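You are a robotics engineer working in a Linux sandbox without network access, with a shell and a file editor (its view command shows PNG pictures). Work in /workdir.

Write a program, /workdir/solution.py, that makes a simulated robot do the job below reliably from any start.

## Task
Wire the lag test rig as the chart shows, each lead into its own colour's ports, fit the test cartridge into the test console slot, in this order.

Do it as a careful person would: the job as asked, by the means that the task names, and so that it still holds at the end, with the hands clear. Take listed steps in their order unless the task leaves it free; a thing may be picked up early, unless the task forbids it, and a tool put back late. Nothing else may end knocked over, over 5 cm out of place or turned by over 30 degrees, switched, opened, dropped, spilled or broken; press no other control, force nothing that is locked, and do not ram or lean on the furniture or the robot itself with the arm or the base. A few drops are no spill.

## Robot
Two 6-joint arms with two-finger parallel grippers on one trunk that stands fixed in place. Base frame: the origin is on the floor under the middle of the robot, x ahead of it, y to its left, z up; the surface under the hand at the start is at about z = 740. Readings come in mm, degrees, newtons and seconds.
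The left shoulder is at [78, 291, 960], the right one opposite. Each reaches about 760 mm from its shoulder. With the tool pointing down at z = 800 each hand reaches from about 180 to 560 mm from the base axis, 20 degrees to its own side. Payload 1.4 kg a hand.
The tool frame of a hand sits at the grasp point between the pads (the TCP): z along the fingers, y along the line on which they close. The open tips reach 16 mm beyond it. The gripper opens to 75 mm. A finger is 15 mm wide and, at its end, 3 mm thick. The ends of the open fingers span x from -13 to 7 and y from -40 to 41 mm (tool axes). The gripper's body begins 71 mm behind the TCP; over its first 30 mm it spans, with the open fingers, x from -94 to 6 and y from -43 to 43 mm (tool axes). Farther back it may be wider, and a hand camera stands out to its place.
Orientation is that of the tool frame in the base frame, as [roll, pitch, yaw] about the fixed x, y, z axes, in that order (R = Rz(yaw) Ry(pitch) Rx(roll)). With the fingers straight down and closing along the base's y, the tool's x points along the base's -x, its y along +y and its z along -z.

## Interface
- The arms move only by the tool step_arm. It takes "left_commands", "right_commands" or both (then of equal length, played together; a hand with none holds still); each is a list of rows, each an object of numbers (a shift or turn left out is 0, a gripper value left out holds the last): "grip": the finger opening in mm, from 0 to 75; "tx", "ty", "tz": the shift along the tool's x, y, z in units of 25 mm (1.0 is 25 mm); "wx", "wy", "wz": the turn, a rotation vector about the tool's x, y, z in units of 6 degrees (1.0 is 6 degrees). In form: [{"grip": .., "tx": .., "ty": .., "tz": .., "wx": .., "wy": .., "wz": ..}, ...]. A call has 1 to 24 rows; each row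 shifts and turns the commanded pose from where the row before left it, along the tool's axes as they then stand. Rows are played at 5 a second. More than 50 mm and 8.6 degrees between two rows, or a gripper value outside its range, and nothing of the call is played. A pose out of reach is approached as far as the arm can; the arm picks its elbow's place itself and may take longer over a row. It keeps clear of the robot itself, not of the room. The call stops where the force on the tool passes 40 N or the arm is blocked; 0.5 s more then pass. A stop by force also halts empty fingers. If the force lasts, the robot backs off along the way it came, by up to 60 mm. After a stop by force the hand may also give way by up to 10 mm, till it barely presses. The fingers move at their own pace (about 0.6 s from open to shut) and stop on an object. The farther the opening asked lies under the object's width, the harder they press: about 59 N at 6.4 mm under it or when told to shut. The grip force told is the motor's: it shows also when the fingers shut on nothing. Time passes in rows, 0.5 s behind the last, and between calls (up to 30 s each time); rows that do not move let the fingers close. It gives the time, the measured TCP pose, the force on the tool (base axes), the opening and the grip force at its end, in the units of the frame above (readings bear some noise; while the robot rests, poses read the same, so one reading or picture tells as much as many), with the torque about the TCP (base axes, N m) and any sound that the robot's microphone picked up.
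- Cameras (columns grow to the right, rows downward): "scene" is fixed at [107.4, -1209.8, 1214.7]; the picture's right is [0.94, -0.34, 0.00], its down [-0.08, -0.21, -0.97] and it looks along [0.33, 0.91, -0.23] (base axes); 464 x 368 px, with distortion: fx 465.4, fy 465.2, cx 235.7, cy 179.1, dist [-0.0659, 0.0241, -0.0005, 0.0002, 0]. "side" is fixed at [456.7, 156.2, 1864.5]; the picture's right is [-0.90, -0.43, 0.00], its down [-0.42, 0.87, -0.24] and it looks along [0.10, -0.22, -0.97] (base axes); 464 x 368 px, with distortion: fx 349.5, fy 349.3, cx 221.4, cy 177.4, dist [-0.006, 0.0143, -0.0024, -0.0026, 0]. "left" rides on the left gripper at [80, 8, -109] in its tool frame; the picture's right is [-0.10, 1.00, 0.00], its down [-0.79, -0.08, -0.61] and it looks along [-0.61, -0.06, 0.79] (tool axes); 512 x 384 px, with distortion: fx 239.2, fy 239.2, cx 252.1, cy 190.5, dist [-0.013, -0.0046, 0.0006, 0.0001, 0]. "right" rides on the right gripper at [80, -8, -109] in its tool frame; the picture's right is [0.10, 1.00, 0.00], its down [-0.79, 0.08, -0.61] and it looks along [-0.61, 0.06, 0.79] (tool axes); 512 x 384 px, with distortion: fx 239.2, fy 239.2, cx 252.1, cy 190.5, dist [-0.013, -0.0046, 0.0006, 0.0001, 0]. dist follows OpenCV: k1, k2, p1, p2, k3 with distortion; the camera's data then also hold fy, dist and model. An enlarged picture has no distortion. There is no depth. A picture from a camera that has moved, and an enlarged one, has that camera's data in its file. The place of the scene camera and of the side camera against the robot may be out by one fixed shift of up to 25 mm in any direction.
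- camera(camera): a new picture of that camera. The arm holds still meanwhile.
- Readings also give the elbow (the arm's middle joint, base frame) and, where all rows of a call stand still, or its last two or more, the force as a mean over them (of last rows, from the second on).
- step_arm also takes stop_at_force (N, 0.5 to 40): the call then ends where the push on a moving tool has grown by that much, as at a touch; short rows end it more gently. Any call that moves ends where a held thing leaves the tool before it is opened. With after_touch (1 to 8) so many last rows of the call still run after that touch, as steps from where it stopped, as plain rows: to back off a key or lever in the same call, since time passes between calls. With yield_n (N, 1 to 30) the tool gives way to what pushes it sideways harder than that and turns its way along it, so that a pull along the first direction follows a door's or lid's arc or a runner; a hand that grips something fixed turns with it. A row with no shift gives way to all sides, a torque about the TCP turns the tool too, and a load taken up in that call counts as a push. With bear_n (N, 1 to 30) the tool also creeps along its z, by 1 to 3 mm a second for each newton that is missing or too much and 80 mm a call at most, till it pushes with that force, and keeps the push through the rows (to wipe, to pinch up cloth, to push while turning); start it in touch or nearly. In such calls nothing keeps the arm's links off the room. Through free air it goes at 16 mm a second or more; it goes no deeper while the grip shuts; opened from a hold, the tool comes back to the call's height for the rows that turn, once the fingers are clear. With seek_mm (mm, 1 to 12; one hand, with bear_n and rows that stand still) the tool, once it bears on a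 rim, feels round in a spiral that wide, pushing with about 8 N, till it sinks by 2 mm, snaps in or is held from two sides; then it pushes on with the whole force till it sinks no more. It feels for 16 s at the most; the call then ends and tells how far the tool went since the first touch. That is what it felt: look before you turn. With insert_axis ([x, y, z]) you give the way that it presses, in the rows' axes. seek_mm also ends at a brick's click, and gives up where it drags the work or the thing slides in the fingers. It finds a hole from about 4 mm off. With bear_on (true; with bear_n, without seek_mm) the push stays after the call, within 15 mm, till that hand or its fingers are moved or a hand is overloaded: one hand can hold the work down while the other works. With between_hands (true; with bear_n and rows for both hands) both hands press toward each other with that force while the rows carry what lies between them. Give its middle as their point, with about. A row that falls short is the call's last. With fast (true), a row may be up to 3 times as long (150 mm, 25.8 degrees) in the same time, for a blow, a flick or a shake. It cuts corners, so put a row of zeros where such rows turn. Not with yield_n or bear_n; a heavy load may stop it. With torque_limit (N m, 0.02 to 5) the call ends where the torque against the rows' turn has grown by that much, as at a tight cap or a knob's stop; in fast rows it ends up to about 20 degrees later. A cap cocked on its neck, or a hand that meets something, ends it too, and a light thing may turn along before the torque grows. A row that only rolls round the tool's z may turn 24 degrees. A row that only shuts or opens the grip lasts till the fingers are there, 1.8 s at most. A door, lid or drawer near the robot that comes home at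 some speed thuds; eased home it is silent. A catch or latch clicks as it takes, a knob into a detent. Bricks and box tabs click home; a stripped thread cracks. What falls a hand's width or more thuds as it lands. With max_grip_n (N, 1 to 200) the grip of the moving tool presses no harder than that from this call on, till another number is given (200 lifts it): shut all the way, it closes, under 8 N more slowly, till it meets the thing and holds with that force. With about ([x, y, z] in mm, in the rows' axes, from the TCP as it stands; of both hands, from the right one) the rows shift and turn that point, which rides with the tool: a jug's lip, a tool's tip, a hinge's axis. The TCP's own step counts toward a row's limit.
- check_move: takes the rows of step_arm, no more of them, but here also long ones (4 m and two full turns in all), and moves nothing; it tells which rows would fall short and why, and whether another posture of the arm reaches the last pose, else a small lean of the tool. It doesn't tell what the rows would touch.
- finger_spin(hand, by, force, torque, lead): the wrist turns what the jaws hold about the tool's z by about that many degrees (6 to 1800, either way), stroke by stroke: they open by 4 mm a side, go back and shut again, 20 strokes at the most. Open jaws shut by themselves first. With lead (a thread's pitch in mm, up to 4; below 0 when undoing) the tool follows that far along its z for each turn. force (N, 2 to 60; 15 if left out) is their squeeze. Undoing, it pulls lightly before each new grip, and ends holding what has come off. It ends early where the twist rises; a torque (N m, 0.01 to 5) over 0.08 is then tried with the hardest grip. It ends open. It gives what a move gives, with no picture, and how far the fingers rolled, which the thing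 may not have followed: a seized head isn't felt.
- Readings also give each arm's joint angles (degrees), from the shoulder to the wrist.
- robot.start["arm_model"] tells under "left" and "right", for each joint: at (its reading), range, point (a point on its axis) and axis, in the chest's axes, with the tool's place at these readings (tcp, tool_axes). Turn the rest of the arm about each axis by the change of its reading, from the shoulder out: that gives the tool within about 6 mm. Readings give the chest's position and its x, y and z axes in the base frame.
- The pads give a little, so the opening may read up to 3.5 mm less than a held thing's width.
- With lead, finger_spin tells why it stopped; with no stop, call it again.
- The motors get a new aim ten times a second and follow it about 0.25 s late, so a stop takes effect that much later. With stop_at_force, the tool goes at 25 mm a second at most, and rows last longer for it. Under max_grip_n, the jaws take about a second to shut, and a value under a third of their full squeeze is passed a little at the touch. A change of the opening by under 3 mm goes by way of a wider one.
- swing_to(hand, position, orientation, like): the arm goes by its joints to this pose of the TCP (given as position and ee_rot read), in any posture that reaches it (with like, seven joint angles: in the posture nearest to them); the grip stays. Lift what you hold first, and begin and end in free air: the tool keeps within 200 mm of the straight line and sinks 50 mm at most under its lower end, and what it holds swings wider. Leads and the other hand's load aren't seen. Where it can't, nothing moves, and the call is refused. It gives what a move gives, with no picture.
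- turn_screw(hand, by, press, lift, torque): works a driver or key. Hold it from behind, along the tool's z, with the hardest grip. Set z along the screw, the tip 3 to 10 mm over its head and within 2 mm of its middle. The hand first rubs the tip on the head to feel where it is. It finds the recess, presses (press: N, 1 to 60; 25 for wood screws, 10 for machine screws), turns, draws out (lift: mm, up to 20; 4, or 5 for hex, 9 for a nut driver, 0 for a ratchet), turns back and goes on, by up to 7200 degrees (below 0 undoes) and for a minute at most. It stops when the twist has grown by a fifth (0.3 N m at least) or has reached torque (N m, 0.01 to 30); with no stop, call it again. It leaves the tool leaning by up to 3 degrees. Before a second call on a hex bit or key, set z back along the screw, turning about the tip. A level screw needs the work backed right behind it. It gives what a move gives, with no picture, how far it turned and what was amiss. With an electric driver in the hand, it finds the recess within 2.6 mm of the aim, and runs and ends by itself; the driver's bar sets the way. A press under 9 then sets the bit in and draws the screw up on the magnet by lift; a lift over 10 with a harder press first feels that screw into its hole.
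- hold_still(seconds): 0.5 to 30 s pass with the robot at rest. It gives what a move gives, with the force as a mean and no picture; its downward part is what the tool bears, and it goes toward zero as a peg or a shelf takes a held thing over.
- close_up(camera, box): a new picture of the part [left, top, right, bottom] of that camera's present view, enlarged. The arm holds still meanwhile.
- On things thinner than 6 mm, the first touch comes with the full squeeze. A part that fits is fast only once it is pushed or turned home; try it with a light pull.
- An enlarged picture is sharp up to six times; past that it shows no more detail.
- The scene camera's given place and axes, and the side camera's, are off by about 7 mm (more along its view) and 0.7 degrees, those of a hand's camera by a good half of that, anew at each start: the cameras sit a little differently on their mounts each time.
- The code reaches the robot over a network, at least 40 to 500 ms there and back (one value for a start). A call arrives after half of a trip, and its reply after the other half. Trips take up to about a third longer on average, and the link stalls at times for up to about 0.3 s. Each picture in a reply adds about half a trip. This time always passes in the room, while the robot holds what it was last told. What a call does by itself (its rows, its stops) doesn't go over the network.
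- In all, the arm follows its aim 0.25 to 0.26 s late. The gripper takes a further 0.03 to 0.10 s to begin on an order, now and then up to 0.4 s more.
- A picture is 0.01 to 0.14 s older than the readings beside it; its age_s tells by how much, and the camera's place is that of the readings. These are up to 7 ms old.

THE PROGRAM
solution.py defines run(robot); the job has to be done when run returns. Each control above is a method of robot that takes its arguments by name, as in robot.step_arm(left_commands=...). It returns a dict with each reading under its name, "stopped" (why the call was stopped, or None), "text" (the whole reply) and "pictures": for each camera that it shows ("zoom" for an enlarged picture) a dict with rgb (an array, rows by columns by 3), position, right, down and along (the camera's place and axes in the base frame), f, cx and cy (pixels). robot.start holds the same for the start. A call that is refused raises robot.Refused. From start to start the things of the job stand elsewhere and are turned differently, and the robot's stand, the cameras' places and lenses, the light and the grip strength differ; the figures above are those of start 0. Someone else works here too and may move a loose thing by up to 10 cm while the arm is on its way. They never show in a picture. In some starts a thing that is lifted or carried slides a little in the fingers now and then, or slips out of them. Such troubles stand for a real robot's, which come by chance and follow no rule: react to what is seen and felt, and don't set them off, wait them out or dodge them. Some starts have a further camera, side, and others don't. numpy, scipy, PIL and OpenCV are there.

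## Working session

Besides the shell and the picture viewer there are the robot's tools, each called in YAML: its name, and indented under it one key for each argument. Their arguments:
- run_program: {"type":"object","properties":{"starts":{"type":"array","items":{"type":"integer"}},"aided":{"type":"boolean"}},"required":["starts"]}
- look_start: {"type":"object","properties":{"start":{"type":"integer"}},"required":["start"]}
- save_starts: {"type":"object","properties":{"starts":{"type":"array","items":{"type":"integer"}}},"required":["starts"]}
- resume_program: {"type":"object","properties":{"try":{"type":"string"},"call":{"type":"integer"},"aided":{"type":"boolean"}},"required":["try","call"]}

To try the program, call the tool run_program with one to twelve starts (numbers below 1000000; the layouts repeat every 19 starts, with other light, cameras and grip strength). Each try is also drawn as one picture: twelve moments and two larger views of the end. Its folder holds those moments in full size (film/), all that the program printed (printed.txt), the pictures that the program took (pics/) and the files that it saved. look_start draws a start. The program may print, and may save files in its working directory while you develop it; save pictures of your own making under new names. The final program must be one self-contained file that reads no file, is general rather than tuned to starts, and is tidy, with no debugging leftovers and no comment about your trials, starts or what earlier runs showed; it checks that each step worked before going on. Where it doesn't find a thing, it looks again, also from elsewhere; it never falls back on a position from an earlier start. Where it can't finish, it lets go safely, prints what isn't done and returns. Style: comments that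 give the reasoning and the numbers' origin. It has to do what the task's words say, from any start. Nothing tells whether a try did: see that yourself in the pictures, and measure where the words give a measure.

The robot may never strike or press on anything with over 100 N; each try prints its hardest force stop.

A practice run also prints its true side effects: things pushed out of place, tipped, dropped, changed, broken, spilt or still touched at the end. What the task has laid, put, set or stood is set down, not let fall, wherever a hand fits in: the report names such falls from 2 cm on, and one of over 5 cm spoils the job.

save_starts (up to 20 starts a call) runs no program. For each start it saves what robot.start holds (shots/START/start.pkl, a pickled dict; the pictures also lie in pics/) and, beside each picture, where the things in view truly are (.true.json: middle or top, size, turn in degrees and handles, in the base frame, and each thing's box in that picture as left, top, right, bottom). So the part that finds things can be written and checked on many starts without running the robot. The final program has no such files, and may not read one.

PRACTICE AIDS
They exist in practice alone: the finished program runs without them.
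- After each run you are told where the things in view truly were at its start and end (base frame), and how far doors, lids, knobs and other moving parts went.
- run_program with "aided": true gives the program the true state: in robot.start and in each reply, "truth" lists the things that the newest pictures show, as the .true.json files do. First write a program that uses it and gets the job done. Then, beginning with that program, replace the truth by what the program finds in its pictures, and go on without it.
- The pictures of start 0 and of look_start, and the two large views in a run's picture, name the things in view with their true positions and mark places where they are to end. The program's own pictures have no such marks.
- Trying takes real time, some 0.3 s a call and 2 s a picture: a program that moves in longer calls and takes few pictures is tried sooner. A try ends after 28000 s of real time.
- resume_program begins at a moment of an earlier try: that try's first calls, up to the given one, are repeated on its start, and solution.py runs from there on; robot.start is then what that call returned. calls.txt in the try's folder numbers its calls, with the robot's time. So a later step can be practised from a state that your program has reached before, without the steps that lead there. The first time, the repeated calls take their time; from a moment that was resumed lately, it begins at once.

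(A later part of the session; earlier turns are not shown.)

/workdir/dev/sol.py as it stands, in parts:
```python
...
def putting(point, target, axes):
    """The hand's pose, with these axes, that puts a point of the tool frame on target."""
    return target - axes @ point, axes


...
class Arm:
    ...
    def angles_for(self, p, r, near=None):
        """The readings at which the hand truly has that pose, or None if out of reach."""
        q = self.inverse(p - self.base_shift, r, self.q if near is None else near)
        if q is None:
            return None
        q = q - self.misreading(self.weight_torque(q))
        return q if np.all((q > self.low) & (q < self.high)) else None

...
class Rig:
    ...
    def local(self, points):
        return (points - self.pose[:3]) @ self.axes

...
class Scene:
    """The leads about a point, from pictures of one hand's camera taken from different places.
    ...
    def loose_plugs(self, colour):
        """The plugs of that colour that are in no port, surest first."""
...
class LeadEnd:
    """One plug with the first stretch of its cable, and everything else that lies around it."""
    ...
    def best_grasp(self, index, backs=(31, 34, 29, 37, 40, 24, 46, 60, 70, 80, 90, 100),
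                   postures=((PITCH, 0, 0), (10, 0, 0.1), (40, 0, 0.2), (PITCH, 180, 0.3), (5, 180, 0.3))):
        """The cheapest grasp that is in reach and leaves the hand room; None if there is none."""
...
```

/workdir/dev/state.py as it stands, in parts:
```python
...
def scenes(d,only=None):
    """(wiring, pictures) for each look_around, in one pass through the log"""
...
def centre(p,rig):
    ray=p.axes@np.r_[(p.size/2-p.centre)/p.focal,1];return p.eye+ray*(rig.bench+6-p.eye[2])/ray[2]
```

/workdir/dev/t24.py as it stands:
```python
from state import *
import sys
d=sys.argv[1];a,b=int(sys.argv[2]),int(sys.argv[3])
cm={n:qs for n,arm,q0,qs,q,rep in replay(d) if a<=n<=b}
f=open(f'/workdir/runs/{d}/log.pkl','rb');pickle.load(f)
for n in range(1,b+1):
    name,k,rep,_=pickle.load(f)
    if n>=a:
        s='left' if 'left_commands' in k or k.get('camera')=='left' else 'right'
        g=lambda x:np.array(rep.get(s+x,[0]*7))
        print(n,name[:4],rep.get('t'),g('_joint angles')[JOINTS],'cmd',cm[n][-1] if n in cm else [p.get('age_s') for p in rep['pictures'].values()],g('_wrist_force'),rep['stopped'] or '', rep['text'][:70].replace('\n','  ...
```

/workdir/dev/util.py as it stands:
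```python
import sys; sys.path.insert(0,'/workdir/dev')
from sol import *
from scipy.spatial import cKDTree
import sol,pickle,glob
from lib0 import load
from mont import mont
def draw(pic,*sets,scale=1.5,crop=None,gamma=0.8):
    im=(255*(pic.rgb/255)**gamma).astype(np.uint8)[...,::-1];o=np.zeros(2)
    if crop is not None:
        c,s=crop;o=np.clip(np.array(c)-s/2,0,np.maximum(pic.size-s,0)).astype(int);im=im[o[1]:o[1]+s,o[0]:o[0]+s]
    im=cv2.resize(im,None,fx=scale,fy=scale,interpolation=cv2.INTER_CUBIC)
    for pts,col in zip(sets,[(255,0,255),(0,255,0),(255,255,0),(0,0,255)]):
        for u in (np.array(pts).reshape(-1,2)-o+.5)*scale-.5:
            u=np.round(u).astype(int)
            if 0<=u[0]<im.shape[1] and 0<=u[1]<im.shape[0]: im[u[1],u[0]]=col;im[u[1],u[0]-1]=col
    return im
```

```bash
cd /workdir && cat src/r_fit.py src/z_run.py src/c_picture.py; cat dev/hooks.py; cat seg.sh fails.sh
```

```text
# ------------------------------------------------------------------------- fitting the cartridge
PAD_MIDDLE = np.array([-7.0, 0, 0])             # tool frame; it is put at CARRY_AT on the cartridge
CARRY_AT = (HEIGHT - 12) * Z


def carried(values):
    """Foot and axes, in the tool frame, of a cartridge that is that far off the intended hold."""
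    axes = hand_axes(0).T @ rot(values[3:])
    return PAD_MIDDLE + hand_axes(0).T @ values[:3] - axes @ CARRY_AT, axes


def carried_in(picture, values):
    foot, axes = carried(values)
    return picture.from_tool(foot), picture.tool @ axes


class Fitting:
    """The cartridge's way into the slot. The console is the leftmost casing: this is the left arm's work."""

    def __init__(self, place):
        self.place, self.rig, self.arm = place, place.rig, place.left
        self.hold = np.zeros(6)
        self.spot = None                        # bare bench, where it waits during the wiring
        self.in_slot = self.home = False

    def pose_for(self, foot, axes):
        point, own = carried(self.hold)
        return putting(point, foot, axes @ own.T)

    def foot(self):
        return self.arm.where(carried(self.hold)[0])

    def see_standing(self):
        """With the hand over it, measure where the cartridge stands; returns whether it does."""
        place = self.place
        picture = place.zoom(self.arm, place.cartridge[:3] + 45 * Z, 2.5)
        fit = Fit([(picture, picture.clear(1))], standing, cartridge_outline, place.cartridge, [4, 4, 1, 4], 4)
        log("standing", fit.values - place.cartridge, fit.share())  # DEV
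        if fit.share() > 0.55:
            place.cartridge = fit.values
        return fit.share() > 0.55

    def go_over(self):
        place = self.place
        place.cartridge[3] = (place.cartridge[3] + 90) % 180 - 90       # both faces are alike
        origin, axes = standing(None, place.cartridge)
        place.travel(self.arm, self.pose_for(origin + 45 * Z, axes), grip=50)
        return self.see_standing()

    def see_hold(self, reach=4):
        picture = self.place.zoom(self.arm, self.arm.where(carried(self.hold)[0] + [25, 0, -15]), 3)
        picture.gap = THICKNESS
        view, spread = [(picture, picture.clear(0.5))], [3, 0.4, 1, 0.3, 0.3, 0.3]
        fit = Fit(view, carried_in, cartridge_outline, self.hold, spread, reach)
        log("carried", fit.values, fit.share(), fit.doubt)  # DEV
        if fit.share() < 0.5 or not self.place.has_cartridge(self.arm):
            raise Failed("the cartridge does not show between the fingers")
        self.hold = fit.values
        return picture

    def take(self):
        place, arm = self.place, self.arm
        if place.has_cartridge(arm):
            return
        self.hold = np.zeros(6)
        if place.cartridge is None or not self.go_over():
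            place.find_cartridge()
            if not self.go_over():
                raise Failed("the cartridge no longer shows where it stood")
        origin, axes = standing(None, place.cartridge)
        arm.move(self.pose_for(origin + 32 * Z, axes), self.pose_for(origin, axes), step=8, rest=3)
        arm.settle(PAD_MIDDLE, origin + CARRY_AT, axes @ hand_axes(0), 1.0, np.diag([0.3, 1, 0.2]) @ axes.T, 3)
        arm.play([], grip=THICKNESS + 6, rest=1)
        arm.grip(0)
        p, r = arm.pose()
        self.hold = np.r_[hand_axes(0) @ ((origin + CARRY_AT - p) @ r - PAD_MIDDLE),
                          rotvec(hand_axes(0) @ r.T @ axes)] * [1, 0, 1, 0, 1, 0]
        log("took", arm.gap, self.hold)  # DEV
        if not place.has_cartridge(arm):
            raise Failed("the fingers have not got the cartridge")
        arm.shift(20 * Z, step=8)
        self.see_hold()

    def find_spot(self):
        """Bare bench in the near left corner, beyond the reach of the leads' loops."""
        place, rig = self.place, self.rig
        corner = rig.world([-270, 0, 0])
        place.face(self.arm, corner, 330)
        picture = place.zoom(self.arm, corner, 1.5)
        points = rig.world(grid(0 * X, X, np.arange(-420.0, -150, 2), Y, np.arange(-300.0, 150, 2)))
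        bench = colour_maps(rig.balanced(picture), picture.focal[0] / 330)["bench"] * picture.clear(2)
        bare = ndimage.distance_transform_edt(picture.sample(picture.project(points), bench) > 0.5, 2)
        bare = ndimage.minimum_filter1d(bare, int(LENGTH - THICKNESS) // 2, 0) - THICKNESS / 2
        x, y, _ = np.moveaxis(rig.local(points), -1, 0)
        merit = np.minimum(bare, 40) - 0.5 * np.maximum(x + 290, 0) + 0.1 * y
        best = np.unravel_index(merit.argmax(), merit.shape)
        log("aside", x[best], y[best], bare[best])  # DEV
        if bare[best] < 15:
            raise Failed("there is no bare spot for the cartridge")
        self.spot = np.r_[points[best], rig.pose[3]]

    def stand_aside(self):
        """The leads would sweep the cartridge over, so it is carried, low over the bench, out of their way."""
        if self.spot is None:
            self.find_spot()
        self.take()
        arm, (origin, axes) = self.arm, standing(None, self.spot)
        over = np.r_[origin[:2], max(self.foot()[2], origin[2] + 20)]
        arm.move(self.pose_for(over, axes), self.pose_for(origin + 12 * Z, axes), step=20)
        self.see_hold()
        arm.move(self.pose_for(origin - 3 * Z, axes), step=3, rest=3)
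        self.place.cartridge = np.r_[self.foot()[:2], self.spot[2:]]
        log("stood", self.foot() - origin)  # DEV
        arm.grip(50)
        arm.shift(48 * Z, step=12, rest=3)
        if not self.see_standing():
            raise Failed("the cartridge does not stand where it was put")

    def off_slot(self):
        """From one picture that shows both: the foot's place from the middle of the slot's mouth."""
        picture = self.see_hold(2)
        foot, axes = carried_in(picture, self.hold)
        view = [(picture, picture.clear(0.7, [foot + CASE @ axes.T]))]
        fit = max((Fit(view, standing, slot_outline, np.r_[self.rig.world(SLOT_AT + x * X), self.rig.pose[3] + 90],
                       [2, 2, 0.5, 0.5], 2.5) for x in (-4, 0, 4)), key=Fit.share)
        log("slot", fit.values[:3] - self.rig.world(SLOT_AT), fit.share(), foot - fit.values[:3] - SLOT_RIM * Z, wrap(heading(axes[:, 0]) - fit.values[3] + 180), self.arm.q)  # DEV
        if fit.share() < 0.45:
            raise Failed("the slot does not show under the cartridge")
        return foot - fit.values[:3] - SLOT_RIM * Z

    def enter(self):
        """Set the foot into the slot. At the edge of reach the hand has to lean, and the cartridge with it."""
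        rig, arm, shoulder = self.rig, self.arm, np.eye(6)[1]
        mouth = rig.world(SLOT_AT + SLOT_RIM * Z)
        for lean in np.arange(4, 16.1, 0.5):
            axes = rig.axes @ rot(-lean * Y) @ rot(-90 * Z)
            if arm.reaches(*self.pose_for(mouth + [4, 0, 8], axes)):
                break
        log("enter", lean)  # DEV
        arm.move(self.pose_for(np.r_[self.foot()[:2], mouth[2] + 15], arm.pose()[1] @ carried(self.hold)[1]),
                 self.pose_for(mouth + [-50, 0, 20], axes), step=25, rest=1)
        for _ in range(5):
            arm.move(self.pose_for(mouth + [3, 0, 10], axes), step=7, rest=3)
            offset = self.off_slot()
            point, mouth = carried(self.hold)[0], self.foot() - offset
            # The shoulder alone swings it down exactly: 14 mm, and 1.5 degrees more to press with 4 N.
            lever = arm.jacobian(arm.q, point)[:3, 1]
            swing = unit(lever)
            arm.settle(point, mouth + X - 9 * swing, self.pose_for(mouth, axes)[1], 0.8,
                       np.eye(3) - 0.8 * np.outer(swing, swing), 6, 0.5)
            start, lead = arm.at_rest, (FRICTION[1] + 14 / norm(lever) + 1.5) * shoulder
            arm.heard = ""
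            arm.play([start + share * lead for share in np.linspace(0.4, 1, 6)], rest=1)
            for size in (1.8, 3.0):
                # The rim's chamfer takes it from 3 mm off, if a dwindling wiggle overcomes the friction.
                arm.play([start + lead + size * (1 - a / 15) * np.array([0, 0, 0, np.cos(a), np.sin(a), np.sin(1.5 * a)])
                          for a in range(16)])
                offset = self.off_slot()
                if offset[2] < -3.5 and norm(offset[:2]) < 2.5:
                    return self.let_in(lean)
            arm.ease_to(start - 2 * shoulder)
        raise Failed("the cartridge does not enter the slot")

    def let_in(self, lean):
        """Loosen the grip while the wrist tips the cartridge upright, so that it slides down the slot."""
        arm = self.arm
        angle = CARRY_AT[2] * np.radians(lean) / norm(arm.jacobian(arm.q)[:3, 3])
        arm.ease_to(arm.at_rest - (angle + FRICTION[3]) * np.eye(6)[3])
        self.in_slot = True
        arm.grip(THICKNESS + 12)
        self.place.zoom(arm, arm.where(carried(self.hold)[0] + [25, 0, -15]), 3)  # DEV
        self.place.let_go(arm)

    def seat(self):
        """How high the cartridge's foot is over the slot's floor, seen from the front."""
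        place, slot = self.place, self.rig.world(SLOT_AT)
        place.face(self.arm, slot + 23 * Z, 230, tilt=58)
        picture = place.zoom(self.arm, slot + 13 * Z, 2.5)
        self.rig.align(picture, place.plugged)
        fit = max((Fit([(picture, picture.clear(1))], lambda _, v: (slot + v[:3], self.rig.axes @ rot(v[3:]) @ rot(90 * Z)),
                       cartridge_outline, [0, 0, z, 0, 0, 0], [0.7, 1, 4, 2, 3, 0.5], 3) for z in (0, 4, 8)), key=Fit.share)
        log("seat", fit.values, fit.share(), fit.doubt)  # DEV
        if fit.share() < 0.5:
            self.in_slot = False
            raise Failed("the cartridge does not show in the slot")
        return fit.values[2]

    def press_home(self):
        """Press on its top with the shut fingers till it snaps in; before that it stands 1.4 mm higher."""
        arm, before = self.arm, self.seat()
        top = self.rig.world(SLOT_AT + (HEIGHT + before) * Z)
        for pitch in range(15, 60, 3):
            over, axes = putting(FINGERTIP, top + 20 * Z, hand_axes(pitch))
            if arm.reaches(over + 10 * X, axes):
                break
        arm.move((over - 70 * X, axes), (over, axes), grip=1, step=20, rest=3)
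        arm.move(putting(FINGERTIP, top, axes), step=5, rest=3)
        for force in (6, 10, 15, 20, 25):
            arm.ease_to(arm.pressing(FINGERTIP, -force * Z, 3, 1), rest=2)
            log("press", pitch, force, arm.where(FINGERTIP) - top, arm.heard, arm.force)  # DEV
            if "snap" in arm.heard and force >= 10:
                break
        arm.ease_to(arm.at_rest)
        arm.shift([-3, 0, 25], [-70, 0, 30], step=12)
        self.home = self.seat() < (2 if "snap" in arm.heard else min(before - 0.9, 1))
        if not self.home:
            raise Failed("the cartridge does not snap in")

    def fit(self):
        if not self.in_slot:
            self.take()
            ckpt(self, None)  # DEV
            self.enter()
        self.press_home()


def do_job(place, wiring, fitting):
    for arm in (place.right, place.left):
        if not place.attempt(place.survey, arm, tries=2):
            return
        place.attempt(wiring.take_stock, arm, tries=2)
    place.attempt(fitting.stand_aside, tries=4)
    if not place.has_cartridge(fitting.arm):
        wiring.wire_all()
    if not wiring.missing():                    # the cartridge comes only after the wiring
        place.attempt(fitting.fit, tries=5)
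    if place.has_cartridge(fitting.arm):
        place.attempt(fitting.stand_aside)


def run(robot):
    place = Workplace(robot)
    wiring, fitting = Wiring(place), Fitting(place)
    do_job(place, wiring, fitting)
    place.attempt(place.park, place.working, tries=2)
    undone = [f"the {PORTS[index][0]} plug in port {index + 1} from the left" for index in wiring.missing()]
    undone += ["the cartridge in its slot"] * (not fitting.home)
    print("Not done: " + "; ".join(undone) if undone else "All leads are wired and the cartridge is fitted.")
# ------------------------------------------------------------------------------------- pictures
def camera_axes(data):
    return orthonormal(np.array([data["right"], data["down"], data["along"]], float).T)


class Picture:
    """A hand camera's picture, with the arm's state when it was taken."""

    def __init__(self, data, arm):
        self.arm, self.gap = arm, arm.gap
        self.rgb = np.asarray(data["rgb"], np.float32)
        self.size = np.array(self.rgb.shape[1::-1])
        self.focal = np.array([data["f"], data.get("fy", data["f"])])
        self.centre = np.array([data["cx"], data["cy"]])
        self.dist = data.get("dist", np.zeros(5))
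        # The camera's place is told more finely than the joint angles, so these are taken from it.
        axes = camera_axes(data) @ arm.mount_axes.T
        q = arm.inverse(data["position"] - axes @ arm.mount, axes, arm.q)
        self.q = arm.q = arm.q if q is None else q
        self.torque = arm.motor_torque(self.q)
        self.wobble = np.zeros(6)               # joint errors of this picture alone
        self.place()

    def place(self):
        """Work out where hand and camera truly were, from the present calibration."""
        arm = self.arm
        self.true_q = self.q + arm.misreading(self.torque) + self.wobble
        tcp, self.tool, self.joint_axes, joint_points = arm.forward(self.true_q)
        self.tcp, self.joint_points = tcp + arm.base_shift, joint_points + arm.base_shift
        self.eye = self.tcp + self.tool @ (arm.mount + arm.errors[6:9])
        self.axes = self.tool @ rot(arm.errors[9:12]) @ arm.mount_axes

    def from_tool(self, points):
        return self.tcp + np.asarray(points, float) @ self.tool.T

    def to_tool(self, points):
        return (points - self.tcp) @ self.tool

    def project(self, points):
        local = (points - self.eye) @ self.axes
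        x, y = np.moveaxis(local[..., :2] / np.maximum(local[..., 2:], 1.0), -1, 0)
        k1, k2, p1, p2, _ = self.dist
        r2 = np.minimum(x * x + y * y, 2.5)     # past the picture's corner the lens model folds back
        near = r2 < 2.5
        radial = 1 + k1 * r2 + k2 * r2 * r2
        u = x * radial + near * (2 * p1 * x * y + p2 * (r2 + 2 * x * x))
        v = y * radial + near * (2 * p2 * x * y + p1 * (r2 + 2 * y * y))
        return np.stack([u, v], -1) * self.focal + self.centre

    def scale(self, point):
        """Pixels per mm at that point."""
        return self.focal[0] / max((point - self.eye) @ self.axes[:, 2], 1.0)

    def sample(self, pixels, image=None):
        """Values at a two-dimensional array of pixel places; zero outside the picture."""
        pixels = np.clip(pixels, -9, 9999).astype(np.float32)
        return cv2.remap(self.rgb if image is None else image, pixels, None, cv2.INTER_LINEAR)

    def cover(self, pieces, margin):
        """Mask of what convex pieces (corner points) hide, grown by margin pixels."""
        mask = np.zeros(self.rgb.shape[:2], np.uint8)
        for corners in pieces:
            hull = cv2.convexHull(np.clip(self.project(corners), -9999, 9999).round().astype(np.int32))
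            cv2.fillConvexPoly(mask, hull, 1)
            cv2.polylines(mask, [hull], True, 1, 2 * int(margin) + 1)
        return mask

    def clear(self, margin=1.0, also=()):
        """1 where the room is seen, 0 on the own gripper (grown by margin mm) and on `also`."""
        body = box_corners((-94, -48, -95), (6, 48, -62))
        pieces = [self.from_tool(piece) for piece in finger_pieces(self.gap) + [body]]
        mask = 1 - self.cover(pieces + list(also), margin * self.scale(self.tcp))
        mask[[0, -1]] = mask[:, [0, -1]] = 0
        return mask.astype(np.float32)


def hsv(rgb):
    return np.moveaxis(cv2.cvtColor(rgb.astype(np.float32), cv2.COLOR_RGB2HSV), -1, 0)


def hue_strength(rgb, wanted):
    """Saturation where a balanced pixel has that hue. Yellow is near the bench's, so it is narrow."""
    hue, saturation, value = hsv(rgb)
    width = 8 if wanted == HUES["yellow"] else 15
    return ramp(abs(wrap(hue - wanted)), 2 * width, width) * saturation * ramp(value, 0, 0.15)


def colour_maps(rgb, scale):
    """From 0 to 1, how much each pixel of a balanced picture looks like each lead, or the bench."""
    rgb = cv2.GaussianBlur(rgb.astype(np.float32), (0, 0), 0.6)
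    ratio = rgb / BENCH_RGB
    light = ratio.mean(-1) + 0.01
    cool = (ratio[..., 2] - ratio[..., 0]) / light      # 0 on the beige bench, 0.2 on white or grey
    plain = ramp(np.ptp(ratio, axis=-1) / light, 0.14, 0.08)
    # The light varies twofold across the bench, so brightness is judged against the bench nearby.
    nearby = [ndimage.uniform_filter(image, int(70 * scale)) + 1e-3 for image in (plain * light, plain)]
    light, saturation = light * nearby[1] / nearby[0], hsv(rgb)[1]
    maps = {colour: ramp(hue_strength(rgb, hue) - 0.12 * (colour == "yellow"), 0.18, 0.38)
            for colour, hue in HUES.items()}
    maps["white"] = ramp(cool, 0.05, 0.11) * ramp(saturation, 0.22, 0.14) * ramp(light, 0.95, 1.2)
    maps["black"] = ramp(saturation, 0.4, 0.25) * ramp(light - np.clip(cool, 0, 0.2), 0.4, 0.28)
    maps["bench"] = cv2.medianBlur((plain * ramp(light, 0.4, 0.6)).astype(np.float32), 5)
    return maps


def peaks(score, floor, spacing):
    """Index tuples of the local maxima above floor, best first."""
    found = np.argwhere((score > floor) & (score == ndimage.maximum_filter(score, spacing)))
    return sorted(map(tuple, found), key=lambda index: -score[index])


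import pickle as _pickle, time as _time, traceback as _tb
np.set_printoptions(precision=2,suppress=True,linewidth=220)
cv2.setNumThreads(1)
LOG={'f':None,'lvl':1,'n':0,'dbg':None}
def log(*a,lvl=1):
    a=[round(float(x),2) if isinstance(x,(float,np.floating)) else x for x in a]
    if LOG['f']: print(f"[{LOG['n']}]",*a,file=LOG['f'],flush=True)
    elif lvl<=LOG['lvl']: print(f"[{LOG['n']}]",*a)
def dbg(name,*a):
    if LOG['dbg']: LOG['dbg'](name,*a)
class _Rec:
    def __init__(s,robot):
        s.r=robot; s.start=robot.start; s.Refused=robot.Refused; s.f=open('log.pkl','wb'); s.last=robot.start
        _pickle.dump(('start',{},robot.start,None),s.f); LOG['f']=open('log.txt','w')
    def __getattr__(s,n):
        def f(**k):
            if LOG['n']>LOG.get('limit',2500): raise RuntimeError('call limit')
            r=getattr(s.r,n)(**k); s.last=r; LOG['n']+=1
            _pickle.dump((n,k,r,None),s.f); s.f.flush()
            for key in r:
                if 'sound' in key.lower() or 'heard' in key.lower(): log('SOUND',key,r[key])
            return r
        return f
if 'run' in globals():
    _run=run
    def run(robot):
        t=_time.time()
        try: _run(_Rec(robot))
        finally: log('END real',_time.time()-t,'cpu',_time.process_time())

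class _P(_pickle.Pickler):
    def persistent_id(s,o):
        if isinstance(o,type) and globals().get(o.__name__) is o and o.__module__==Failed.__module__: return o.__name__
        if isinstance(o,_Rec): return 'robot'
        if isinstance(o,np.ndarray) and o.size>150000: return 'big'
def ckpt(*state):
    if LOG['f']:
        with open(f"ck_{LOG['n']}.pkl",'wb') as f: _P(f).dump(state)
        log('CKPT')
def restore(robot,path):
    class U(_pickle.Unpickler):
        def persistent_load(s,k): return robot if k=='robot' else None if k=='big' else globals()[k]
    d=path.rsplit('/',1)[0]
    if robot is not None: robot.start=_pickle.load(open(d+'/log.pkl','rb'))[2] if 'arm_model' not in robot.start or 'left' not in robot.start.get('pictures',{}) else robot.start
    return U(open(path,'rb')).load()
#!/bin/bash
# seg.sh RUN a b [pattern]
awk -F'[][]' -v a=$2 -v b=$3 '$2>=a && $2<=b' /workdir/runs/$1/log.txt | grep -E "${4:-.}" | grep -v "ring ok" | cut -c1-${W:-130}
#!/bin/bash
# fails.sh RUN pattern : the steps before each matching failure
grep -E "PLUG|hover|short|down|closed|lift|\] hold|snag|FAILED|lay anew|MAKE WAY|STOP" runs/$1/log.txt | awk -v p="$2" '/PLUG/{b=""} {b=b" "$0} /FAILED/{if($0~p)print b; b=""}' | sed -E 's/ +/ /g; s/\[ /[/g; s/FAILED.*//; s/([0-9]\.[0-9])[0-9]+/\1/g; s/ \[[0-9]+\] (short|down|closed|lift|snag)/ \1/g' | cut -c1-${W:-330}
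```

```bash
cd /workdir && grep -E "ORDER|PORT|PLUG|FAILED|STOP|lay anew|MAKE WAY|resync" runs/018_start25/log.txt | cut -c1-150 | sed -E 's/ +/ /g' | head -90
```

```text
[61] ORDER ('yellow', 'purple', 'black', 'blue', 'white', 'green', 'red') [2, 2, 2, 2, 2, 2, 2]
[67] PORT 0
[67] PLUG yellow left [-101.99 -115.01 7.41] [-2.23 -0.96] cost 0.0 True 31 19.6 None
[92] PORT 2
[92] PLUG yellow left [ -89.75 -162.86 6.92] [-40.39 -1.27] cost 0.0 True 31 19.6 None
[118] PORT 13
[118] PLUG purple right [ -70.75 -590.93 6.9 ] [-27.77 -0.7 ] cost 0.0 True 31 19.6 None
[126] FAILED next_plug another lead has come up with the plug
[136] PORT 13
[136] PLUG purple right [ -79.62 -595.16 6.72] [-27.74 -0.11] cost 0.0 True 31 19.6 None
[162] PORT 11
[162] PLUG purple right [ -42.3 -550.07 6.06] [ 4.13 -1.71] cost 0.0 True 31 19.6 None
[197] PORT 10
[197] PLUG black right [-180.64 -598.99 9.07] [26.24 -1.34] cost 1.08 False 24 19.6 None
[207] lay anew [-130. -584.99 5.8 ] 0.0
[216] PORT 10
[216] PLUG black right [-131.23 -584.35 8.21] [ 0.54 -1.05] cost 0.0 True 31 19.6 None
[242] PORT 12
[242] PLUG black right [-126.53 -659.53 7.76] [-48.44 -3.82] cost 0.0 True 31 19.6 None
[269] PORT 8
[269] PLUG blue right [ -46.53 -249.76 5.79] [ 0.48 -2.04] cost 0.07 True 37 19.6 None
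[270] FAILED next_plug the right hand cannot reach [496. 90. 841.]
[278] PORT 8
[278] PLUG blue right [ -46.56 -250. 5.89] [ 0.17 -2.09] cost 0.07 True 37 19.6 None
[279] FAILED next_plug the right hand cannot reach [496. 90. 841.]
[287] PORT 8
[287] PLUG blue right [ -46.52 -249.74 5.99] [ 0.73 -2.05] cost 0.07 True 37 19.6 None
[288] FAILED next_plug the right hand cannot reach [496. 90. 841.]
[296] PORT 8
[296] PLUG blue right [ -46.46 -249.7 5.86] [ 0.36 -1.67] cost 0.07 True 37 19.6 None
[297] FAILED next_plug the right hand cannot reach [496. 90. 841.]
[305] PORT 8
[305] PLUG blue right [ -46.61 -250.01 5.81] [ 0.48 -1.86] cost 0.07 True 37 19.6 None
[306] FAILED next_plug the right hand cannot reach [496. 90. 841.]
[314] PORT 8
[314] PLUG blue right [ -46.68 -249.94 6.03] [ 0.37 -1.91] cost 0.07 True 37 19.6 None
[315] FAILED next_plug the right hand cannot reach [496. 90. 841.]
[323] PORT 8
[323] PLUG blue right [ -46.84 -249.8 6.14] [ 0.48 -1.95] cost 0.07 True 37 19.6 None
[324] FAILED next_plug the right hand cannot reach [496. 90. 841.]
[332] PORT 3
[332] PLUG white left [-54.21 -34.89 6.47] [-15.93 -0.42] cost 0.98 False 24 19.6 None
[341] lay anew [-80. -69.89 5.8 ] -0.0
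[350] PORT 3
[350] PLUG white left [-72.7 -67.48 6.35] [-21.37 -1.51] cost 0.0 True 31 19.6 None
[414] FAILED next_plug no loose white plug is to be seen
[415] MAKE WAY 4 blue
[421] PLUG blue left [ -47.06 -203.66 6.3 ] [ 0.99 -2.24] cost 0.0 True 31 19.6 None
[428] lay anew [ -80. -196.66 5.8 ] 0.0
[437] PORT 4
[437] PLUG green left [-129.9 -310.56 7.8 ] [-18.18 -1.48] cost 0.0 True 31 19.6 None
[464] PORT 7
[464] PLUG green right [-139.44 -358.44 8.18] [-40.58 -1.89] cost 0.1 True 31 19.6 None
[492] PORT 6
[492] PLUG red left [-176.32 -420.01 6.5 ] [5.18 0.65] cost 0.0 True 31 19.6 None
[520] PORT 9
[520] PLUG red right [-159.73 -471.42 8.97] [-67.41 -2.8 ] cost 1.55 False 70 13.0 6.0
[533] FAILED next_plug the fingers shut beside the red plug
[542] PORT 9
[542] PLUG red left [-171.72 -478.26 12.87] [-73.72 -6.41] cost 1.59 False 80 13.0 None
[550] FAILED next_plug the fingers shut beside the red plug
[560] PORT 9
[560] PLUG red right [-170.49 -475.06 8.82] [-75.53 -0.14] cost 3.15 True 31 19.6 2.0
[570] FAILED next_plug the right hand cannot reach [ 379. -104. 797.]
[580] PORT 9
[580] PLUG red right [-172.38 -475.13 9.49] [-78.77 -0.9 ] cost 1.53 False 60 13.0 6.0
[592] FAILED next_plug the fingers shut beside the red plug
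[601] PORT 9
[601] PLUG red right [-180.89 -477.42 9.88] [-79.47 -6.51] cost 1.83 False 100 13.0 None
[607] FAILED next_plug the fingers shut beside the red plug
[616] PORT 9
[616] PLUG red right [-180.69 -477.36 10.14] [-81.92 0.37] cost 1.52 False 60 13.0 6.0
[629] lay anew [-120. -456.36 5.8 ] -0.0
[663] PORT 8
[663] PLUG blue right [ -31.15 -246.25 5.27] [ 1.59 -1.55] cost 1.25 False 60 13.0 None
[673] lay anew [-130. -372.25 5.8 ] 0.0
[683] PORT 8
[683] PLUG blue right [-132.89 -386.14 10.59] [-38.19 -16.29] cost 0.11 True 40 19.6 None
[712] PORT 5
[712] PLUG blue left [ -25.68 -185.73 4.85] [36.67 -0.44] cost 3.2 False 100 13.0 16.0
[726] FAILED next_plug the fingers shut beside the blue plug
[735] PORT 5
[735] PLUG blue left [ -25.33 -187.98 5.2 ] [46.56 -0.88] cost 2.1 False 100 13.0 -8.0
[751] FAILED next_plug the fingers shut beside the blue plug
[760] PORT 5
[760] PLUG blue left [ -25.09 -186.09 4.48] [37.22 -0.93] cost 2.61 False 100 13.0 18.0
[774] FAILED next_plug the fingers shut beside the blue plug
[783] PORT 5
[783] PLUG blue left [ -25.89 -189.28 5.01] [48.41 -0.12] cost 2.06 False 100 13.0 -8.0
[796] FAILED next_plug the fingers shut beside the blue plug
```

```bash
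cd /workdir && grep -n -E "STOP" runs/018_start24/log.txt | cut -c1-400; cat dev/state.py dev/t20.py dev/pk.py; cat ed.py
```

```text
410:[228] STOP ['t: 359.2', "left joints allow a turn about the tool's z of: [150.0, -90.0]", 'stops so far: 1, the hardest at 40 N', 'stopped in row 8 (left hand): the force on the tool passed its limit at 40 N (the readings are from after the stop); the commanded pose is now the measured one']
from util import *
class R: pass
def state(d,calls,ck=None):
    """Wiring restored from the last checkpoint before the first call, and the pictures of those calls."""
    D=f'/workdir/runs/{d}';cks=sorted(int(x.split('_')[-1][:-4]) for x in glob.glob(D+'/ck_*.pkl'))
    ck=ck or max([c for c in cks if c<=min(calls)] or cks[:1])
    f=open(D+'/log.pkl','rb');r=R();r.start=pickle.load(f)[2];w=restore(r,f'{D}/ck_{ck}.pkl')[0];j=w.place;pics={}
    if min(calls)<ck:
        ck=0
        for a in j.rig.arms:a.command=(a.tcp.copy(),a.tool.copy())
    for n in range(1,max(calls)+1):
        try: name,k,rep,_=pickle.load(f)
        except EOFError: break
        if n<=ck: continue
        if name=='step_arm':
            for a in j.rig.arms:
                rows=k.get(a.side+'_commands')
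                if rows:
                    p,A=a.command
                    for v in rows:
                        p=p+A@[25*v.get(x,0) for x in('tx','ty','tz')];A=A@rot([6*v.get(x,0) for x in('wx','wy','wz')])
                    a.command=(p,A);q0=np.array(rep[a.side+'_joint angles'])[JOINTS];q=a.inverse(p,A,q0)
                    if rep['stopped'] or q is None: q=q0;a.command=a.forward(q)[:2]
                    a.q_command=q;a.take(rep)
        elif name in('camera','close_up') and n in calls:
            pics[n]=Picture(list(rep['pictures'].values())[0],getattr(j,k['camera']));pics[n].n=n
    return w,list(pics.values())
BGR=dict(yellow=(0,220,220),white=(255,255,255),green=(0,200,0),blue=(255,80,0),red=(0,0,255),black=(130,130,130),purple=(255,0,180))
def plan(scene,*lines,size=384):
    """top view and side view of the carved points"""
    im=np.zeros((size,512,3),np.uint8);pts,cols=scene.cables;c=scene.centre;rig=scene.rig
    def put(P,col):
        for p in np.array(P).reshape(-1,3):
            for u in(((p[1]-c[1])*1.15+190,(p[0]-c[0])*1.15+190),(400+(p[2]-rig.bench)*1.5,(p[0]-c[0])*1.15+190)):
                if 0<=u[0]<512 and 0<=u[1]<size: im[int(u[1]),int(u[0])]=col
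    im[:,400]=60;im[:,442]=40;im[min(int((rig.pose[0]-c[0])*1.15+190),size-1)]=60
    for p,k in zip(pts,cols):put(p,BGR[k])
    for l in lines:put(l,(255,255,0))
    return im
def arounds(d):
    """call triples of all look_around pictures in a run"""
    f=open(f'/workdir/runs/{d}/log.pkl','rb');out=[];n=-1
    while True:
        try:name,k,rep,_=pickle.load(f)
        except EOFError:break
        n+=1
        if name=='close_up' and abs(k['box'][2]-k['box'][0]-512/1.8)<2: out.append(n)
    return [tuple(out[i:i+3]) for i in range(0,len(out)-2,3)]
def scenes(d,only=None):
    """(wiring, pictures) for each look_around, in one pass through the log"""
    D=f'/workdir/runs/{d}';cks=sorted(int(x.split('_')[-1][:-4]) for x in glob.glob(D+'/ck_*.pkl'))
    f=open(D+'/log.pkl','rb');r=R();r.start=pickle.load(f)[2];w=None;n=0;pics=[]
    while True:
        if n in cks: w,col=restore(r,f'{D}/ck_{n}.pkl');j=w.place;pics=[];w.rig.pose[2]-=1.5*(d<'016')
        try: name,k,rep,_=pickle.load(f)
        except EOFError: break
        n+=1
        if w is None: continue
        if name=='step_arm':
            for a in j.rig.arms:
                rows=k.get(a.side+'_commands')
                if rows:
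                    p,A=a.command
                    for v in rows:
                        p=p+A@[25*v.get(x,0) for x in('tx','ty','tz')];A=A@rot([6*v.get(x,0) for x in('wx','wy','wz')])
                    a.command=(p,A);q0=np.array(rep[a.side+'_joint angles'])[JOINTS];q=a.inverse(p,A,q0)
                    if rep['stopped'] or q is None: q=q0;a.command=a.forward(q)[:2]
                    a.q_command=q;a.take(rep)
        elif name=='close_up' and abs(k['box'][2]-k['box'][0]-512/1.8)<2:
            data=list(rep['pictures'].values())[0];p=Picture(data,getattr(j,k['camera']));p.n=n;p.age=data.get('age_s');pics.append(p)
            if len(pics)==3:
                if not only or any(q.n in only for q in pics): yield w,col,pics
                pics=[]
                if only and n>max(only): return
def replay(d):
    """yields (call, arm, q before, joint commands per row, q after, reply) for each step_arm"""
    f=open(f'/workdir/runs/{d}/log.pkl','rb');r=R();r.start=pickle.load(f)[2];arms=[Arm(r,'left'),Arm(r,'right')];n=0
    while True:
        try: name,k,rep,_=pickle.load(f)
        except EOFError: break
        n+=1
        if name!='step_arm': continue
        for a in arms:
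            rows=k.get(a.side+'_commands')
            if rows:
                p,A=a.command;q=a.q_command;qs=[q];q0=a.q
                for v in rows:
                    p=p+A@[25*v.get(x,0) for x in('tx','ty','tz')];A=A@rot([6*v.get(x,0) for x in('wx','wy','wz')])
                    q2=a.inverse(p,A,q);q=q if q2 is None else q2;qs.append(q)
                a.command=(p,A);a.q_command=q;a.take(rep)
                if rep['stopped']: a.q_command=a.q;a.command=a.forward(a.q)[:2]
                yield n,a,q0,np.array(qs),a.q,rep
def centre(p,rig):
    ray=p.axes@np.r_[(p.size/2-p.centre)/p.focal,1];return p.eye+ray*(rig.bench+6-p.eye[2])/ray[2]
from state import *
ims=[]
for d,n in zip(sys.argv[1::2],sys.argv[2::2]):
  for w,col,pics in scenes(d,[int(n)]):
    j,rig=w.place,w.rig;s=Scene(j,centre(pics[0],rig),pics);L=[]
    for pl in s.loose_plugs(col)[:len(w.open_ports(col))]:
        e=LeadEnd(j,s,col,pl);g=e.best_grasp(w.open_ports(col)[0]);L.append(e.line);print(d,n,rig.local(pl[:3]),pl[3:],g and (round(g.cost,2),g.back,g.direct,g.opening))
    ims+=[draw(pics[0],scale=1),draw(pics[2],scale=1),plan(s,*L)]
mont(ims,'/workdir/tmp/a.png',3,1)
"""pk.py cols scale RUN:n,n RUN:n ..."""
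import sys,cv2,numpy as np,pickle
cols,sc=int(sys.argv[1]),float(sys.argv[2]);ims=[]
for a in sys.argv[3:]:
    d,ns=a.split(':');want=set()
    for x in ns.split(','):
        x=list(map(int,x.split('-')));want|=set(range(x[0],x[-1]+1))
    f=open(f'/workdir/runs/{d.replace("_","_start")}/log.pkl','rb')
    for n in range(max(want)+1):
        try:e=pickle.load(f)
        except EOFError:break
        if n in want:
            for p in e[2].get('pictures',{}).values():
                im=cv2.resize((255*(np.asarray(p['rgb'])[...,::-1]/255)**.75).astype(np.uint8),(int(512*sc),int(384*sc)),interpolation=cv2.INTER_AREA)
                cv2.putText(im,f'{d[4:]}:{n}',(3,14),0,.5,(0,255,255));ims.append(im)
ims+=[ims[0]*0]*(-len(ims)%cols)
cv2.imwrite('/workdir/tmp/a.png',np.vstack([np.hstack(ims[i:i+cols]) for i in range(0,len(ims),cols)]))
def sub(p,*pairs):
    p='/workdir/src/'+p+'.py';s=open(p).read()
    for a,b in zip(pairs[::2],pairs[1::2]):
        if isinstance(a,tuple):
            i=s.index(a[0]);j=s.index(a[1],i+1) if a[1] else len(s);s=s[:i]+b+s[j:]
        else:
            assert s.count(a)==1,(s.count(a),a);s=s.replace(a,b)
    open(p,'w').write(s)
```

```bash
cd /workdir && W=170 ./seg.sh 018_start24 210 240; python3 dev/t24.py 018_start24 222 229 2>&1 | cut -c1-200 | tail -30; python3 dev/pk.py 3 0.7 018_24:215-240
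```

```text
[210] push 8 [8.23 0.63 1.55] 
[211] SOUND heard snap
[211] push 11 [13.68  0.68  1.7 ] snap
[214] CKPT
[214] MAKE WAY 4 blue
[220]   align [1.   0.57] 0.76 96.66
[220]   align [2.23 1.49] 0.69 108.59
[220]   align [-0.16  0.  ] 0.72 121.73
[220]   plug blue [ -87.32 -259.53    7.35] [-13.64  -0.43] 2.51 0.94
[220]   plug blue [ -76.41 -214.82    6.94] [-13.9  -0.6] 2.52 0.97
[220]   plug blue [ -93.4  -209.89    5.68] [154.69  -2.48] 1.33 0.55
[220] PLUG blue left [ -76.41 -214.82    6.94] [-13.9  -0.6] cost 0.0 True 31 19.6 None
[223] hover [-0.53  0.21  0.68] -0.01 0.92 157
[223]   settle [-0.23 -2.17  0.  ] [-0.2  -0.15 -0.65]
[224]    nudge [ 0.   0.   0.   0.  -0.7  0. ] [-0.04 -0.12  0.06  0.06 -0.81  0.02] [ 0.01 -0.11 -0.12  0.   -0.01  0.  ]
[224]   settle [ 0.1   0.02 -0.  ] [ 0.46 -0.44 -0.34]
[225] down [-0.47 -0.32  1.94]
[226] closed 10.0
[226] lift [0. 0. 0.] 29.06
[227] lay anew [-120.   -214.82    5.8 ] -0.0
[228] STOP ['t: 359.2', "left joints allow a turn about the tool's z of: [150.0, -90.0]", 'stops so far: 1, the hardest at 40 N', 'stopped in row 8 (left hand): the force
[228] FAILED make_way left arm: stopped in row 8 (left hand): the force on the tool passed its limit at 40 N (the readings are from after the stop); the commanded pose is
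[235] resync [0.27 0.21 0.01 0.19 0.15 0.16]
222 step 350.2 [ 19.9  25.4 126.8  -3.4  92.7   6.6] cmd [ 20.22  26.59 127.52  -4.07  92.28   6.04] [0.8 1.4 3.2]  
223 clos None [0 0 0 0 0 0] cmd [0.032] [0 0 0 0 0 0 0]  
224 step 351.5 [ 19.8  25.4 126.8  -3.3  91.9   6.6] cmd [ 19.89  25.41 126.61  -3.37  91.97   6.58] [-2.   1.5 -0.5]  
225 step 353.6 [ 19.9  29.  127.5  -7.6  91.9   6.7] cmd [ 19.87  30.53 128.18  -8.49  91.92   6.6 ] [ 0.  -0.2  6.7]  
226 step 354.9 [ 19.9  29.1 127.5  -7.7  92.2   6.6] cmd [ 19.87  30.53 128.18  -8.49  91.92   6.6 ] [-0.5  1.1  6.1]  
227 step 356.9 [ 19.8  24.2 126.4  -1.5  92.2   6.6] cmd [ 19.89  22.85 125.44  -0.99  92.12   6.6 ] [ 0.3  0.3 -4.8]  
228 step 359.2 [ 24.7  23.8 136.5  -9.9 101.2  23.5] cmd [ 25.04  25.32 137.26 -10.55 101.53  23.38] [-1.   0.4  1.7] stopped in row 8 (left hand): the force on the tool passed its limit at 40 N (the 
229 step 360.3 [ 24.7  23.8 136.5  -9.9 101.2  23.5] cmd [ 24.71  23.82 136.51  -9.9  101.2   23.5 ] [-1.9  0.5  2.3]  
```

View /workdir/tmp/a.png

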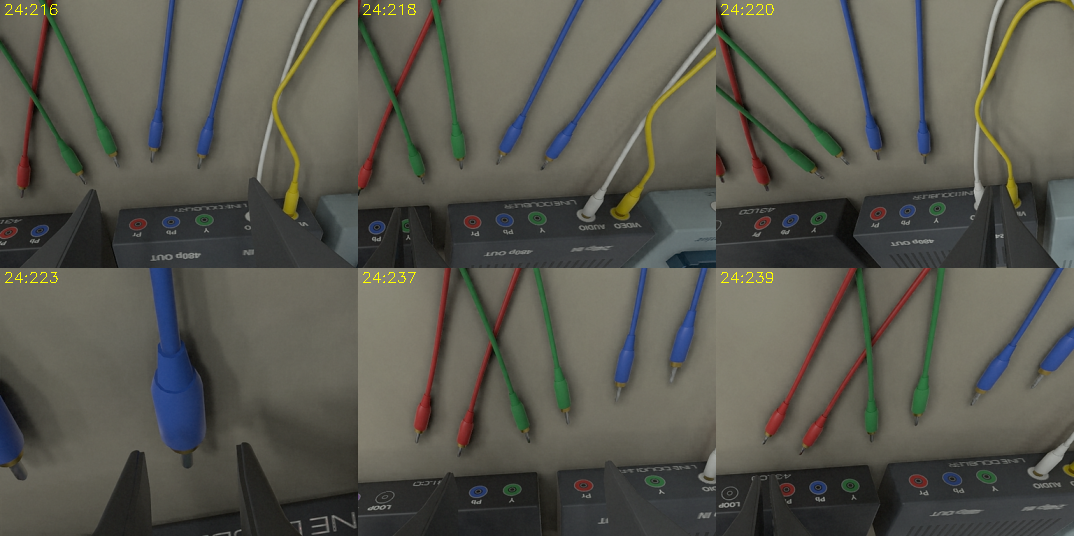

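```bash
cd /workdir && cat > dev/t25.py <<'E'
from state import *
for d,n,idx in (('018_start25',269,8),('018_start25',560,9)):
  for w,col,pics in scenes(d,[n]):
    j,rig=w.place,w.rig;s=Scene(j,centre(pics[0],rig),pics)
    for pl in s.loose_plugs(col)[:2]:
        e=LeadEnd(j,s,col,pl);g=e.best_grasp(idx)
        if not g: continue
        a=g.arm;print(a.side,a.low,a.high,rig.local(pl[:3]),g.cost)
        lo,hi=a.low,a.high;a.low=lo-40;a.high=hi+40
        for h in (0,20,50,100):
            print(h,a.angles_for(*putting(g.point,g.target+h*Z,g.axes),np.array([0,30,95,40,90,0.])))
        a.low,a.high=lo,hi
E
cd dev && python3 t25.py; cd ..; W=140 ./seg.sh 018_start25 332 414 "PLUG|hover|short|down|closed|lift|hold|snag|feel|push|MISS|plug|FAIL"; python3 dev/pk.py 3 0.7 018_25:326-332,344-350,378-386
```

```text
left [-146.  -86.   18.  -86.    4. -116.] [171. 116. 173.  86. 176. 116.] [ -46.77 -203.65    5.73] 1.0
0 [ 22.34  45.8   96.13  11.54 100.62  19.23]
20 [ 22.34  43.12  95.58  14.76 100.62  19.23]
50 [ 22.34  39.48  94.12  19.87 100.62  19.23]
100 [ 22.34  34.55  89.9   29.02 100.62  19.23]
right [-146.  -86.   18.  -86.    4. -116.] [171. 116. 173.  86. 176. 116.] [ -46.51 -249.76    5.8 ] 0.07200000000000001
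0 [ 44.46  73.9   38.5   43.95 108.78  41.83]
20 [ 44.46  72.35  37.02  46.98 108.78  41.83]
50 [ 44.46  71.08  32.74  52.53 108.78  41.83]
100 None
right [-146.  -86.   18.  -86.    4. -116.] [171. 116. 173.  86. 176. 116.] [-170.5  -475.08    8.84] 1.7844247597071727
0 [ 31.96  38.02 107.23  36.11  99.03 113.35]
20 [ 31.96  35.19 106.45  39.72  99.03 113.35]
50 [ 31.96  31.36 104.64  45.36  99.03 113.35]
100 [ 31.96  26.21  99.9   55.25  99.03 113.35]
[332]   plug white [-54.21 -34.89   6.47] [-15.93  -0.42] 2.29 0.87
[332]   plug white [-75.   -17.2    7.62] [152.49   0.37] 1.78 0.64
[332]   plug white [19.38 98.27  4.28] [ 0.56 -0.94] 1.02 0.16
[332]   plug white [-80.62 -15.44   7.3 ] [169.22  -2.71] 1.45 0.45
[332]   plug white [-71.73 -27.03   6.61] [160.01  -6.44] 1.42 0.37
[332]   plug white [-20.54  47.22  45.23] [-4.93  3.33] 0.97 0.17
[332]   plug white [-71.73 -27.03   6.61] [160.01  -6.44] 1.51 0.37
[332]   plug white [-61.07 -23.8    6.48] [138.58  -0.01] 1.32 0.36
[332]   plug white [-17.94  48.56  42.7 ] [-162.89   -0.17] 0.88 0.15
[332] PLUG white left [-54.21 -34.89   6.47] [-15.93  -0.42] cost 0.98 False 24 19.6 None
[335] hover [-1.47  0.41  2.33] -0.04 0.83 191
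[337] short [0.97 0.87 4.86]
[338] down [ 1.75  1.   -0.12]
[339] closed 14.3
[339] lift [0. 0. 0.] 47.08
[350]   plug white [-72.7  -67.48   6.35] [-21.37  -1.51] 2.32 0.84
[350]   plug white [-114.49  -47.47    7.55] [162.34  -2.11] 1.75 0.56
[350]   plug white [25.64 99.83  3.47] [1.37 5.44] 1.04 0.17
[350]   plug white [-90.94 -55.29   6.82] [134.08   2.86] 1.49 0.44
[350]   plug white [-98.34 -47.68   6.89] [-17.65  -0.47] 2.16 0.9
[350]   plug white [-109.33  -49.62    7.1 ] [151.99   0.23] 1.49 0.51
[350]   plug white [-14.85  46.38  41.4 ] [-140.94   -2.37] 0.91 0.22
[350]   plug white [-114.47  -47.49    7.58] [162.34  -2.28] 1.79 0.56
[350]   plug white [-91.44 -54.91   6.99] [133.67   3.13] 1.54 0.45
[350] PLUG white left [-72.7  -67.48   6.35] [-21.37  -1.51] cost 0.0 True 31 19.6 None
[353] hover [-1.09  0.62  1.7 ] -0.28 0.89 168
[355] down [0.8  1.36 1.48]
[356] closed 13.3
[356] lift [0. 0. 0.] 45.65
[358] hold [ 1.62 -1.59 -1.5   2.3  -0.27] 0.67 0.89
[358] snag 0.0
[361] hold [-1.62 -1.47 -0.03  1.55 -0.98] 0.69 0.95
[368] feel [-1.2   0.59 -0.52]
[370] hold [ 0.34 -1.5  -1.16  2.23 -0.03] 0.62 0.95
[370] MISS [ 1.33  0.15 -2.12] [-0.    0.3  -1.55]
[372] feel [ 1.6   0.18 -0.32]
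[373] push 8 [8.01 0.7  0.44] 
[374] push 11 [10.4   0.93  0.41] 
[375] push 13 [14.51  0.72  0.63] snap
[384]   plug white [ -81.   -130.05   21.14] [132.71   1.03] 1.74 0.47
[384]   plug white [ -63.67 -152.42   27.44] [-38.12  -3.55] 1.45 0.4
[384]   plug white [ 15.75 102.2    6.63] [-142.11    1.63] 0.87 0.04
[384]   plug white [ -82.75 -128.08   21.2 ] [132.97   0.39] 1.61 0.43
[384]   plug white [ -41.14 -157.6    15.46] [-34.19   6.97] 1.65 0.48
[384]   plug white [ -72.94 -143.66   26.84] [-49.61  -4.33] 1.56 0.38
[384]   plug white [ -78.79 -133.     21.78] [118.53  -5.09] 1.82 0.45
[384]   plug white [ -67.24 -148.21   26.2 ] [-42.18  -1.08] 1.57 0.44
[384]   plug white [ -33.3  -159.99   14.81] [-13.34  -0.02] 1.37 0.5
[390]   plug white [ -81.82 -125.91   18.99] [127.85  -7.2 ] 1.79 0.55
[390]   plug white [ -37.92 -157.51   14.66] [-23.19  -0.97] 1.67 0.54
[390]   plug white [ -68.44 -146.29   25.14] [-45.75   0.09] 1.61 0.46
[390]   plug white [ -44.24 -154.18   14.88] [-30.53   2.96] 1.75 0.51
[390]   plug white [ -82.1  -128.03   21.01] [132.76  -0.41] 1.67 0.46
[390]   plug white [29.38 95.98  5.51] [-132.78   -0.16] 1.01 0.16
[390]   plug white [ -61.57 -145.82   16.79] [148.54   6.6 ] 1.31 0.44
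[390]   plug white [ -78.05 -132.06   20.56] [133.07   1.91] 1.76 0.43
[390]   plug white [ -31.77 -159.54   14.68] [-9.09 -3.61] 1.51 0.49
[390]   plug white [ -71.93 -150.3    34.48] [-63.74  -1.43] 1.15 0.28
[396]   plug white [ -77.27 -132.17   21.85] [121.4   -3.74] 1.63 0.54
[396]   plug white [ -75.75 -132.2    24.32] [142.45  -0.3 ] 1.68 0.5
[396]   plug white [ -46.44 -155.02   18.57] [-53.54   5.24] 1.78 0.61
[396]   plug white [ -58.67 -138.09   14.58] [130.35  -5.8 ] 1.94 0.62
[396]   plug white [ -44.16 -159.43   20.08] [-37.88  -0.8 ] 1.9 0.69
[402]   plug white [ -81.66 -126.26   18.83] [128.05  -7.6 ] 1.7 0.5
[402]   plug white [ -67.78 -146.48   23.8 ] [-44.61  -1.95] 1.65 0.51
[402]   plug white [ -36.21 -159.56   15.66] [-29.72   4.69] 1.55 0.49
[402]   plug white [ -79.68 -131.18   20.77] [134.24   0.62] 1.61 0.37
[402]   plug white [ -44.73 -153.71   14.65] [-39.92   8.39] 1.75 0.52
[402]   plug white [ -79.39 -130.97   20.44] [134.14   0.31] 1.77 0.41
[402]   plug white [ -35.8  -159.08   14.71] [-26.44  -0.95] 1.68 0.52
[402]   plug white [ -68.71 -145.54   23.89] [-45.35  -1.35] 1.63 0.51
[408]   plug white [ -69.37 -143.81   25.95] [-41.76   1.46] 1.82 0.5
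[408]   plug white [ -82.43 -128.69   23.67] [135.41  -1.85] 1.85 0.45
[408]   plug white [ -73.4  -131.7    20.23] [134.6   -3.88] 1.75 0.4
[408]   plug white [ -55.51 -159.43   27.58] [-36.01   1.21] 1.54 0.53
[408]   plug white [ -28.64 -152.65    7.42] [-66.6    1.34] 1.52 0.68
[408]   plug white [ -80.19 -131.51   22.  ] [132.44   0.87] 1.69 0.49
[408]   plug white [ -68.52 -145.79   23.91] [-56.55  -0.25] 1.45 0.47
[414]   plug white [ -81.94 -131.1    25.21] [123.23  -5.66] 1.84 0.44
[414]   plug white [ 10.57 186.89  22.2 ] [22.7   0.47] 1.09 0.0
[414]   plug white [-155.38  144.7     6.74] [169.48   2.95] 1.18 0.26
[414]   plug white [ -66.97 -148.43   26.71] [-38.99  -1.46] 1.48 0.44
[414]   plug white [ -82.37 -127.61   20.79] [132.49  -1.41] 1.65 0.48
[414]   plug white [ -42.85 -157.16   16.45] [-30.98  -1.04] 1.74 0.51
[414]   plug white [ -72.22 -143.57   26.13] [-50.14   1.33] 1.63 0.45
[414]   plug white [ -79.8  -131.04   24.96] [134.04  -6.72] 1.77 0.38
[414]   plug white [ -66.18 -148.12   23.96] [-42.3   -3.46] 1.53 0.48
[414]   plug white [-74.17 147.01   5.78] [-142.58   -0.46] 1.04 0.0
[414]   plug white [ -30.46 -162.45   14.63] [-18.29  -3.29] 1.37 0.55
[414] FAILED next_plug no loose white plug is to be seen
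```

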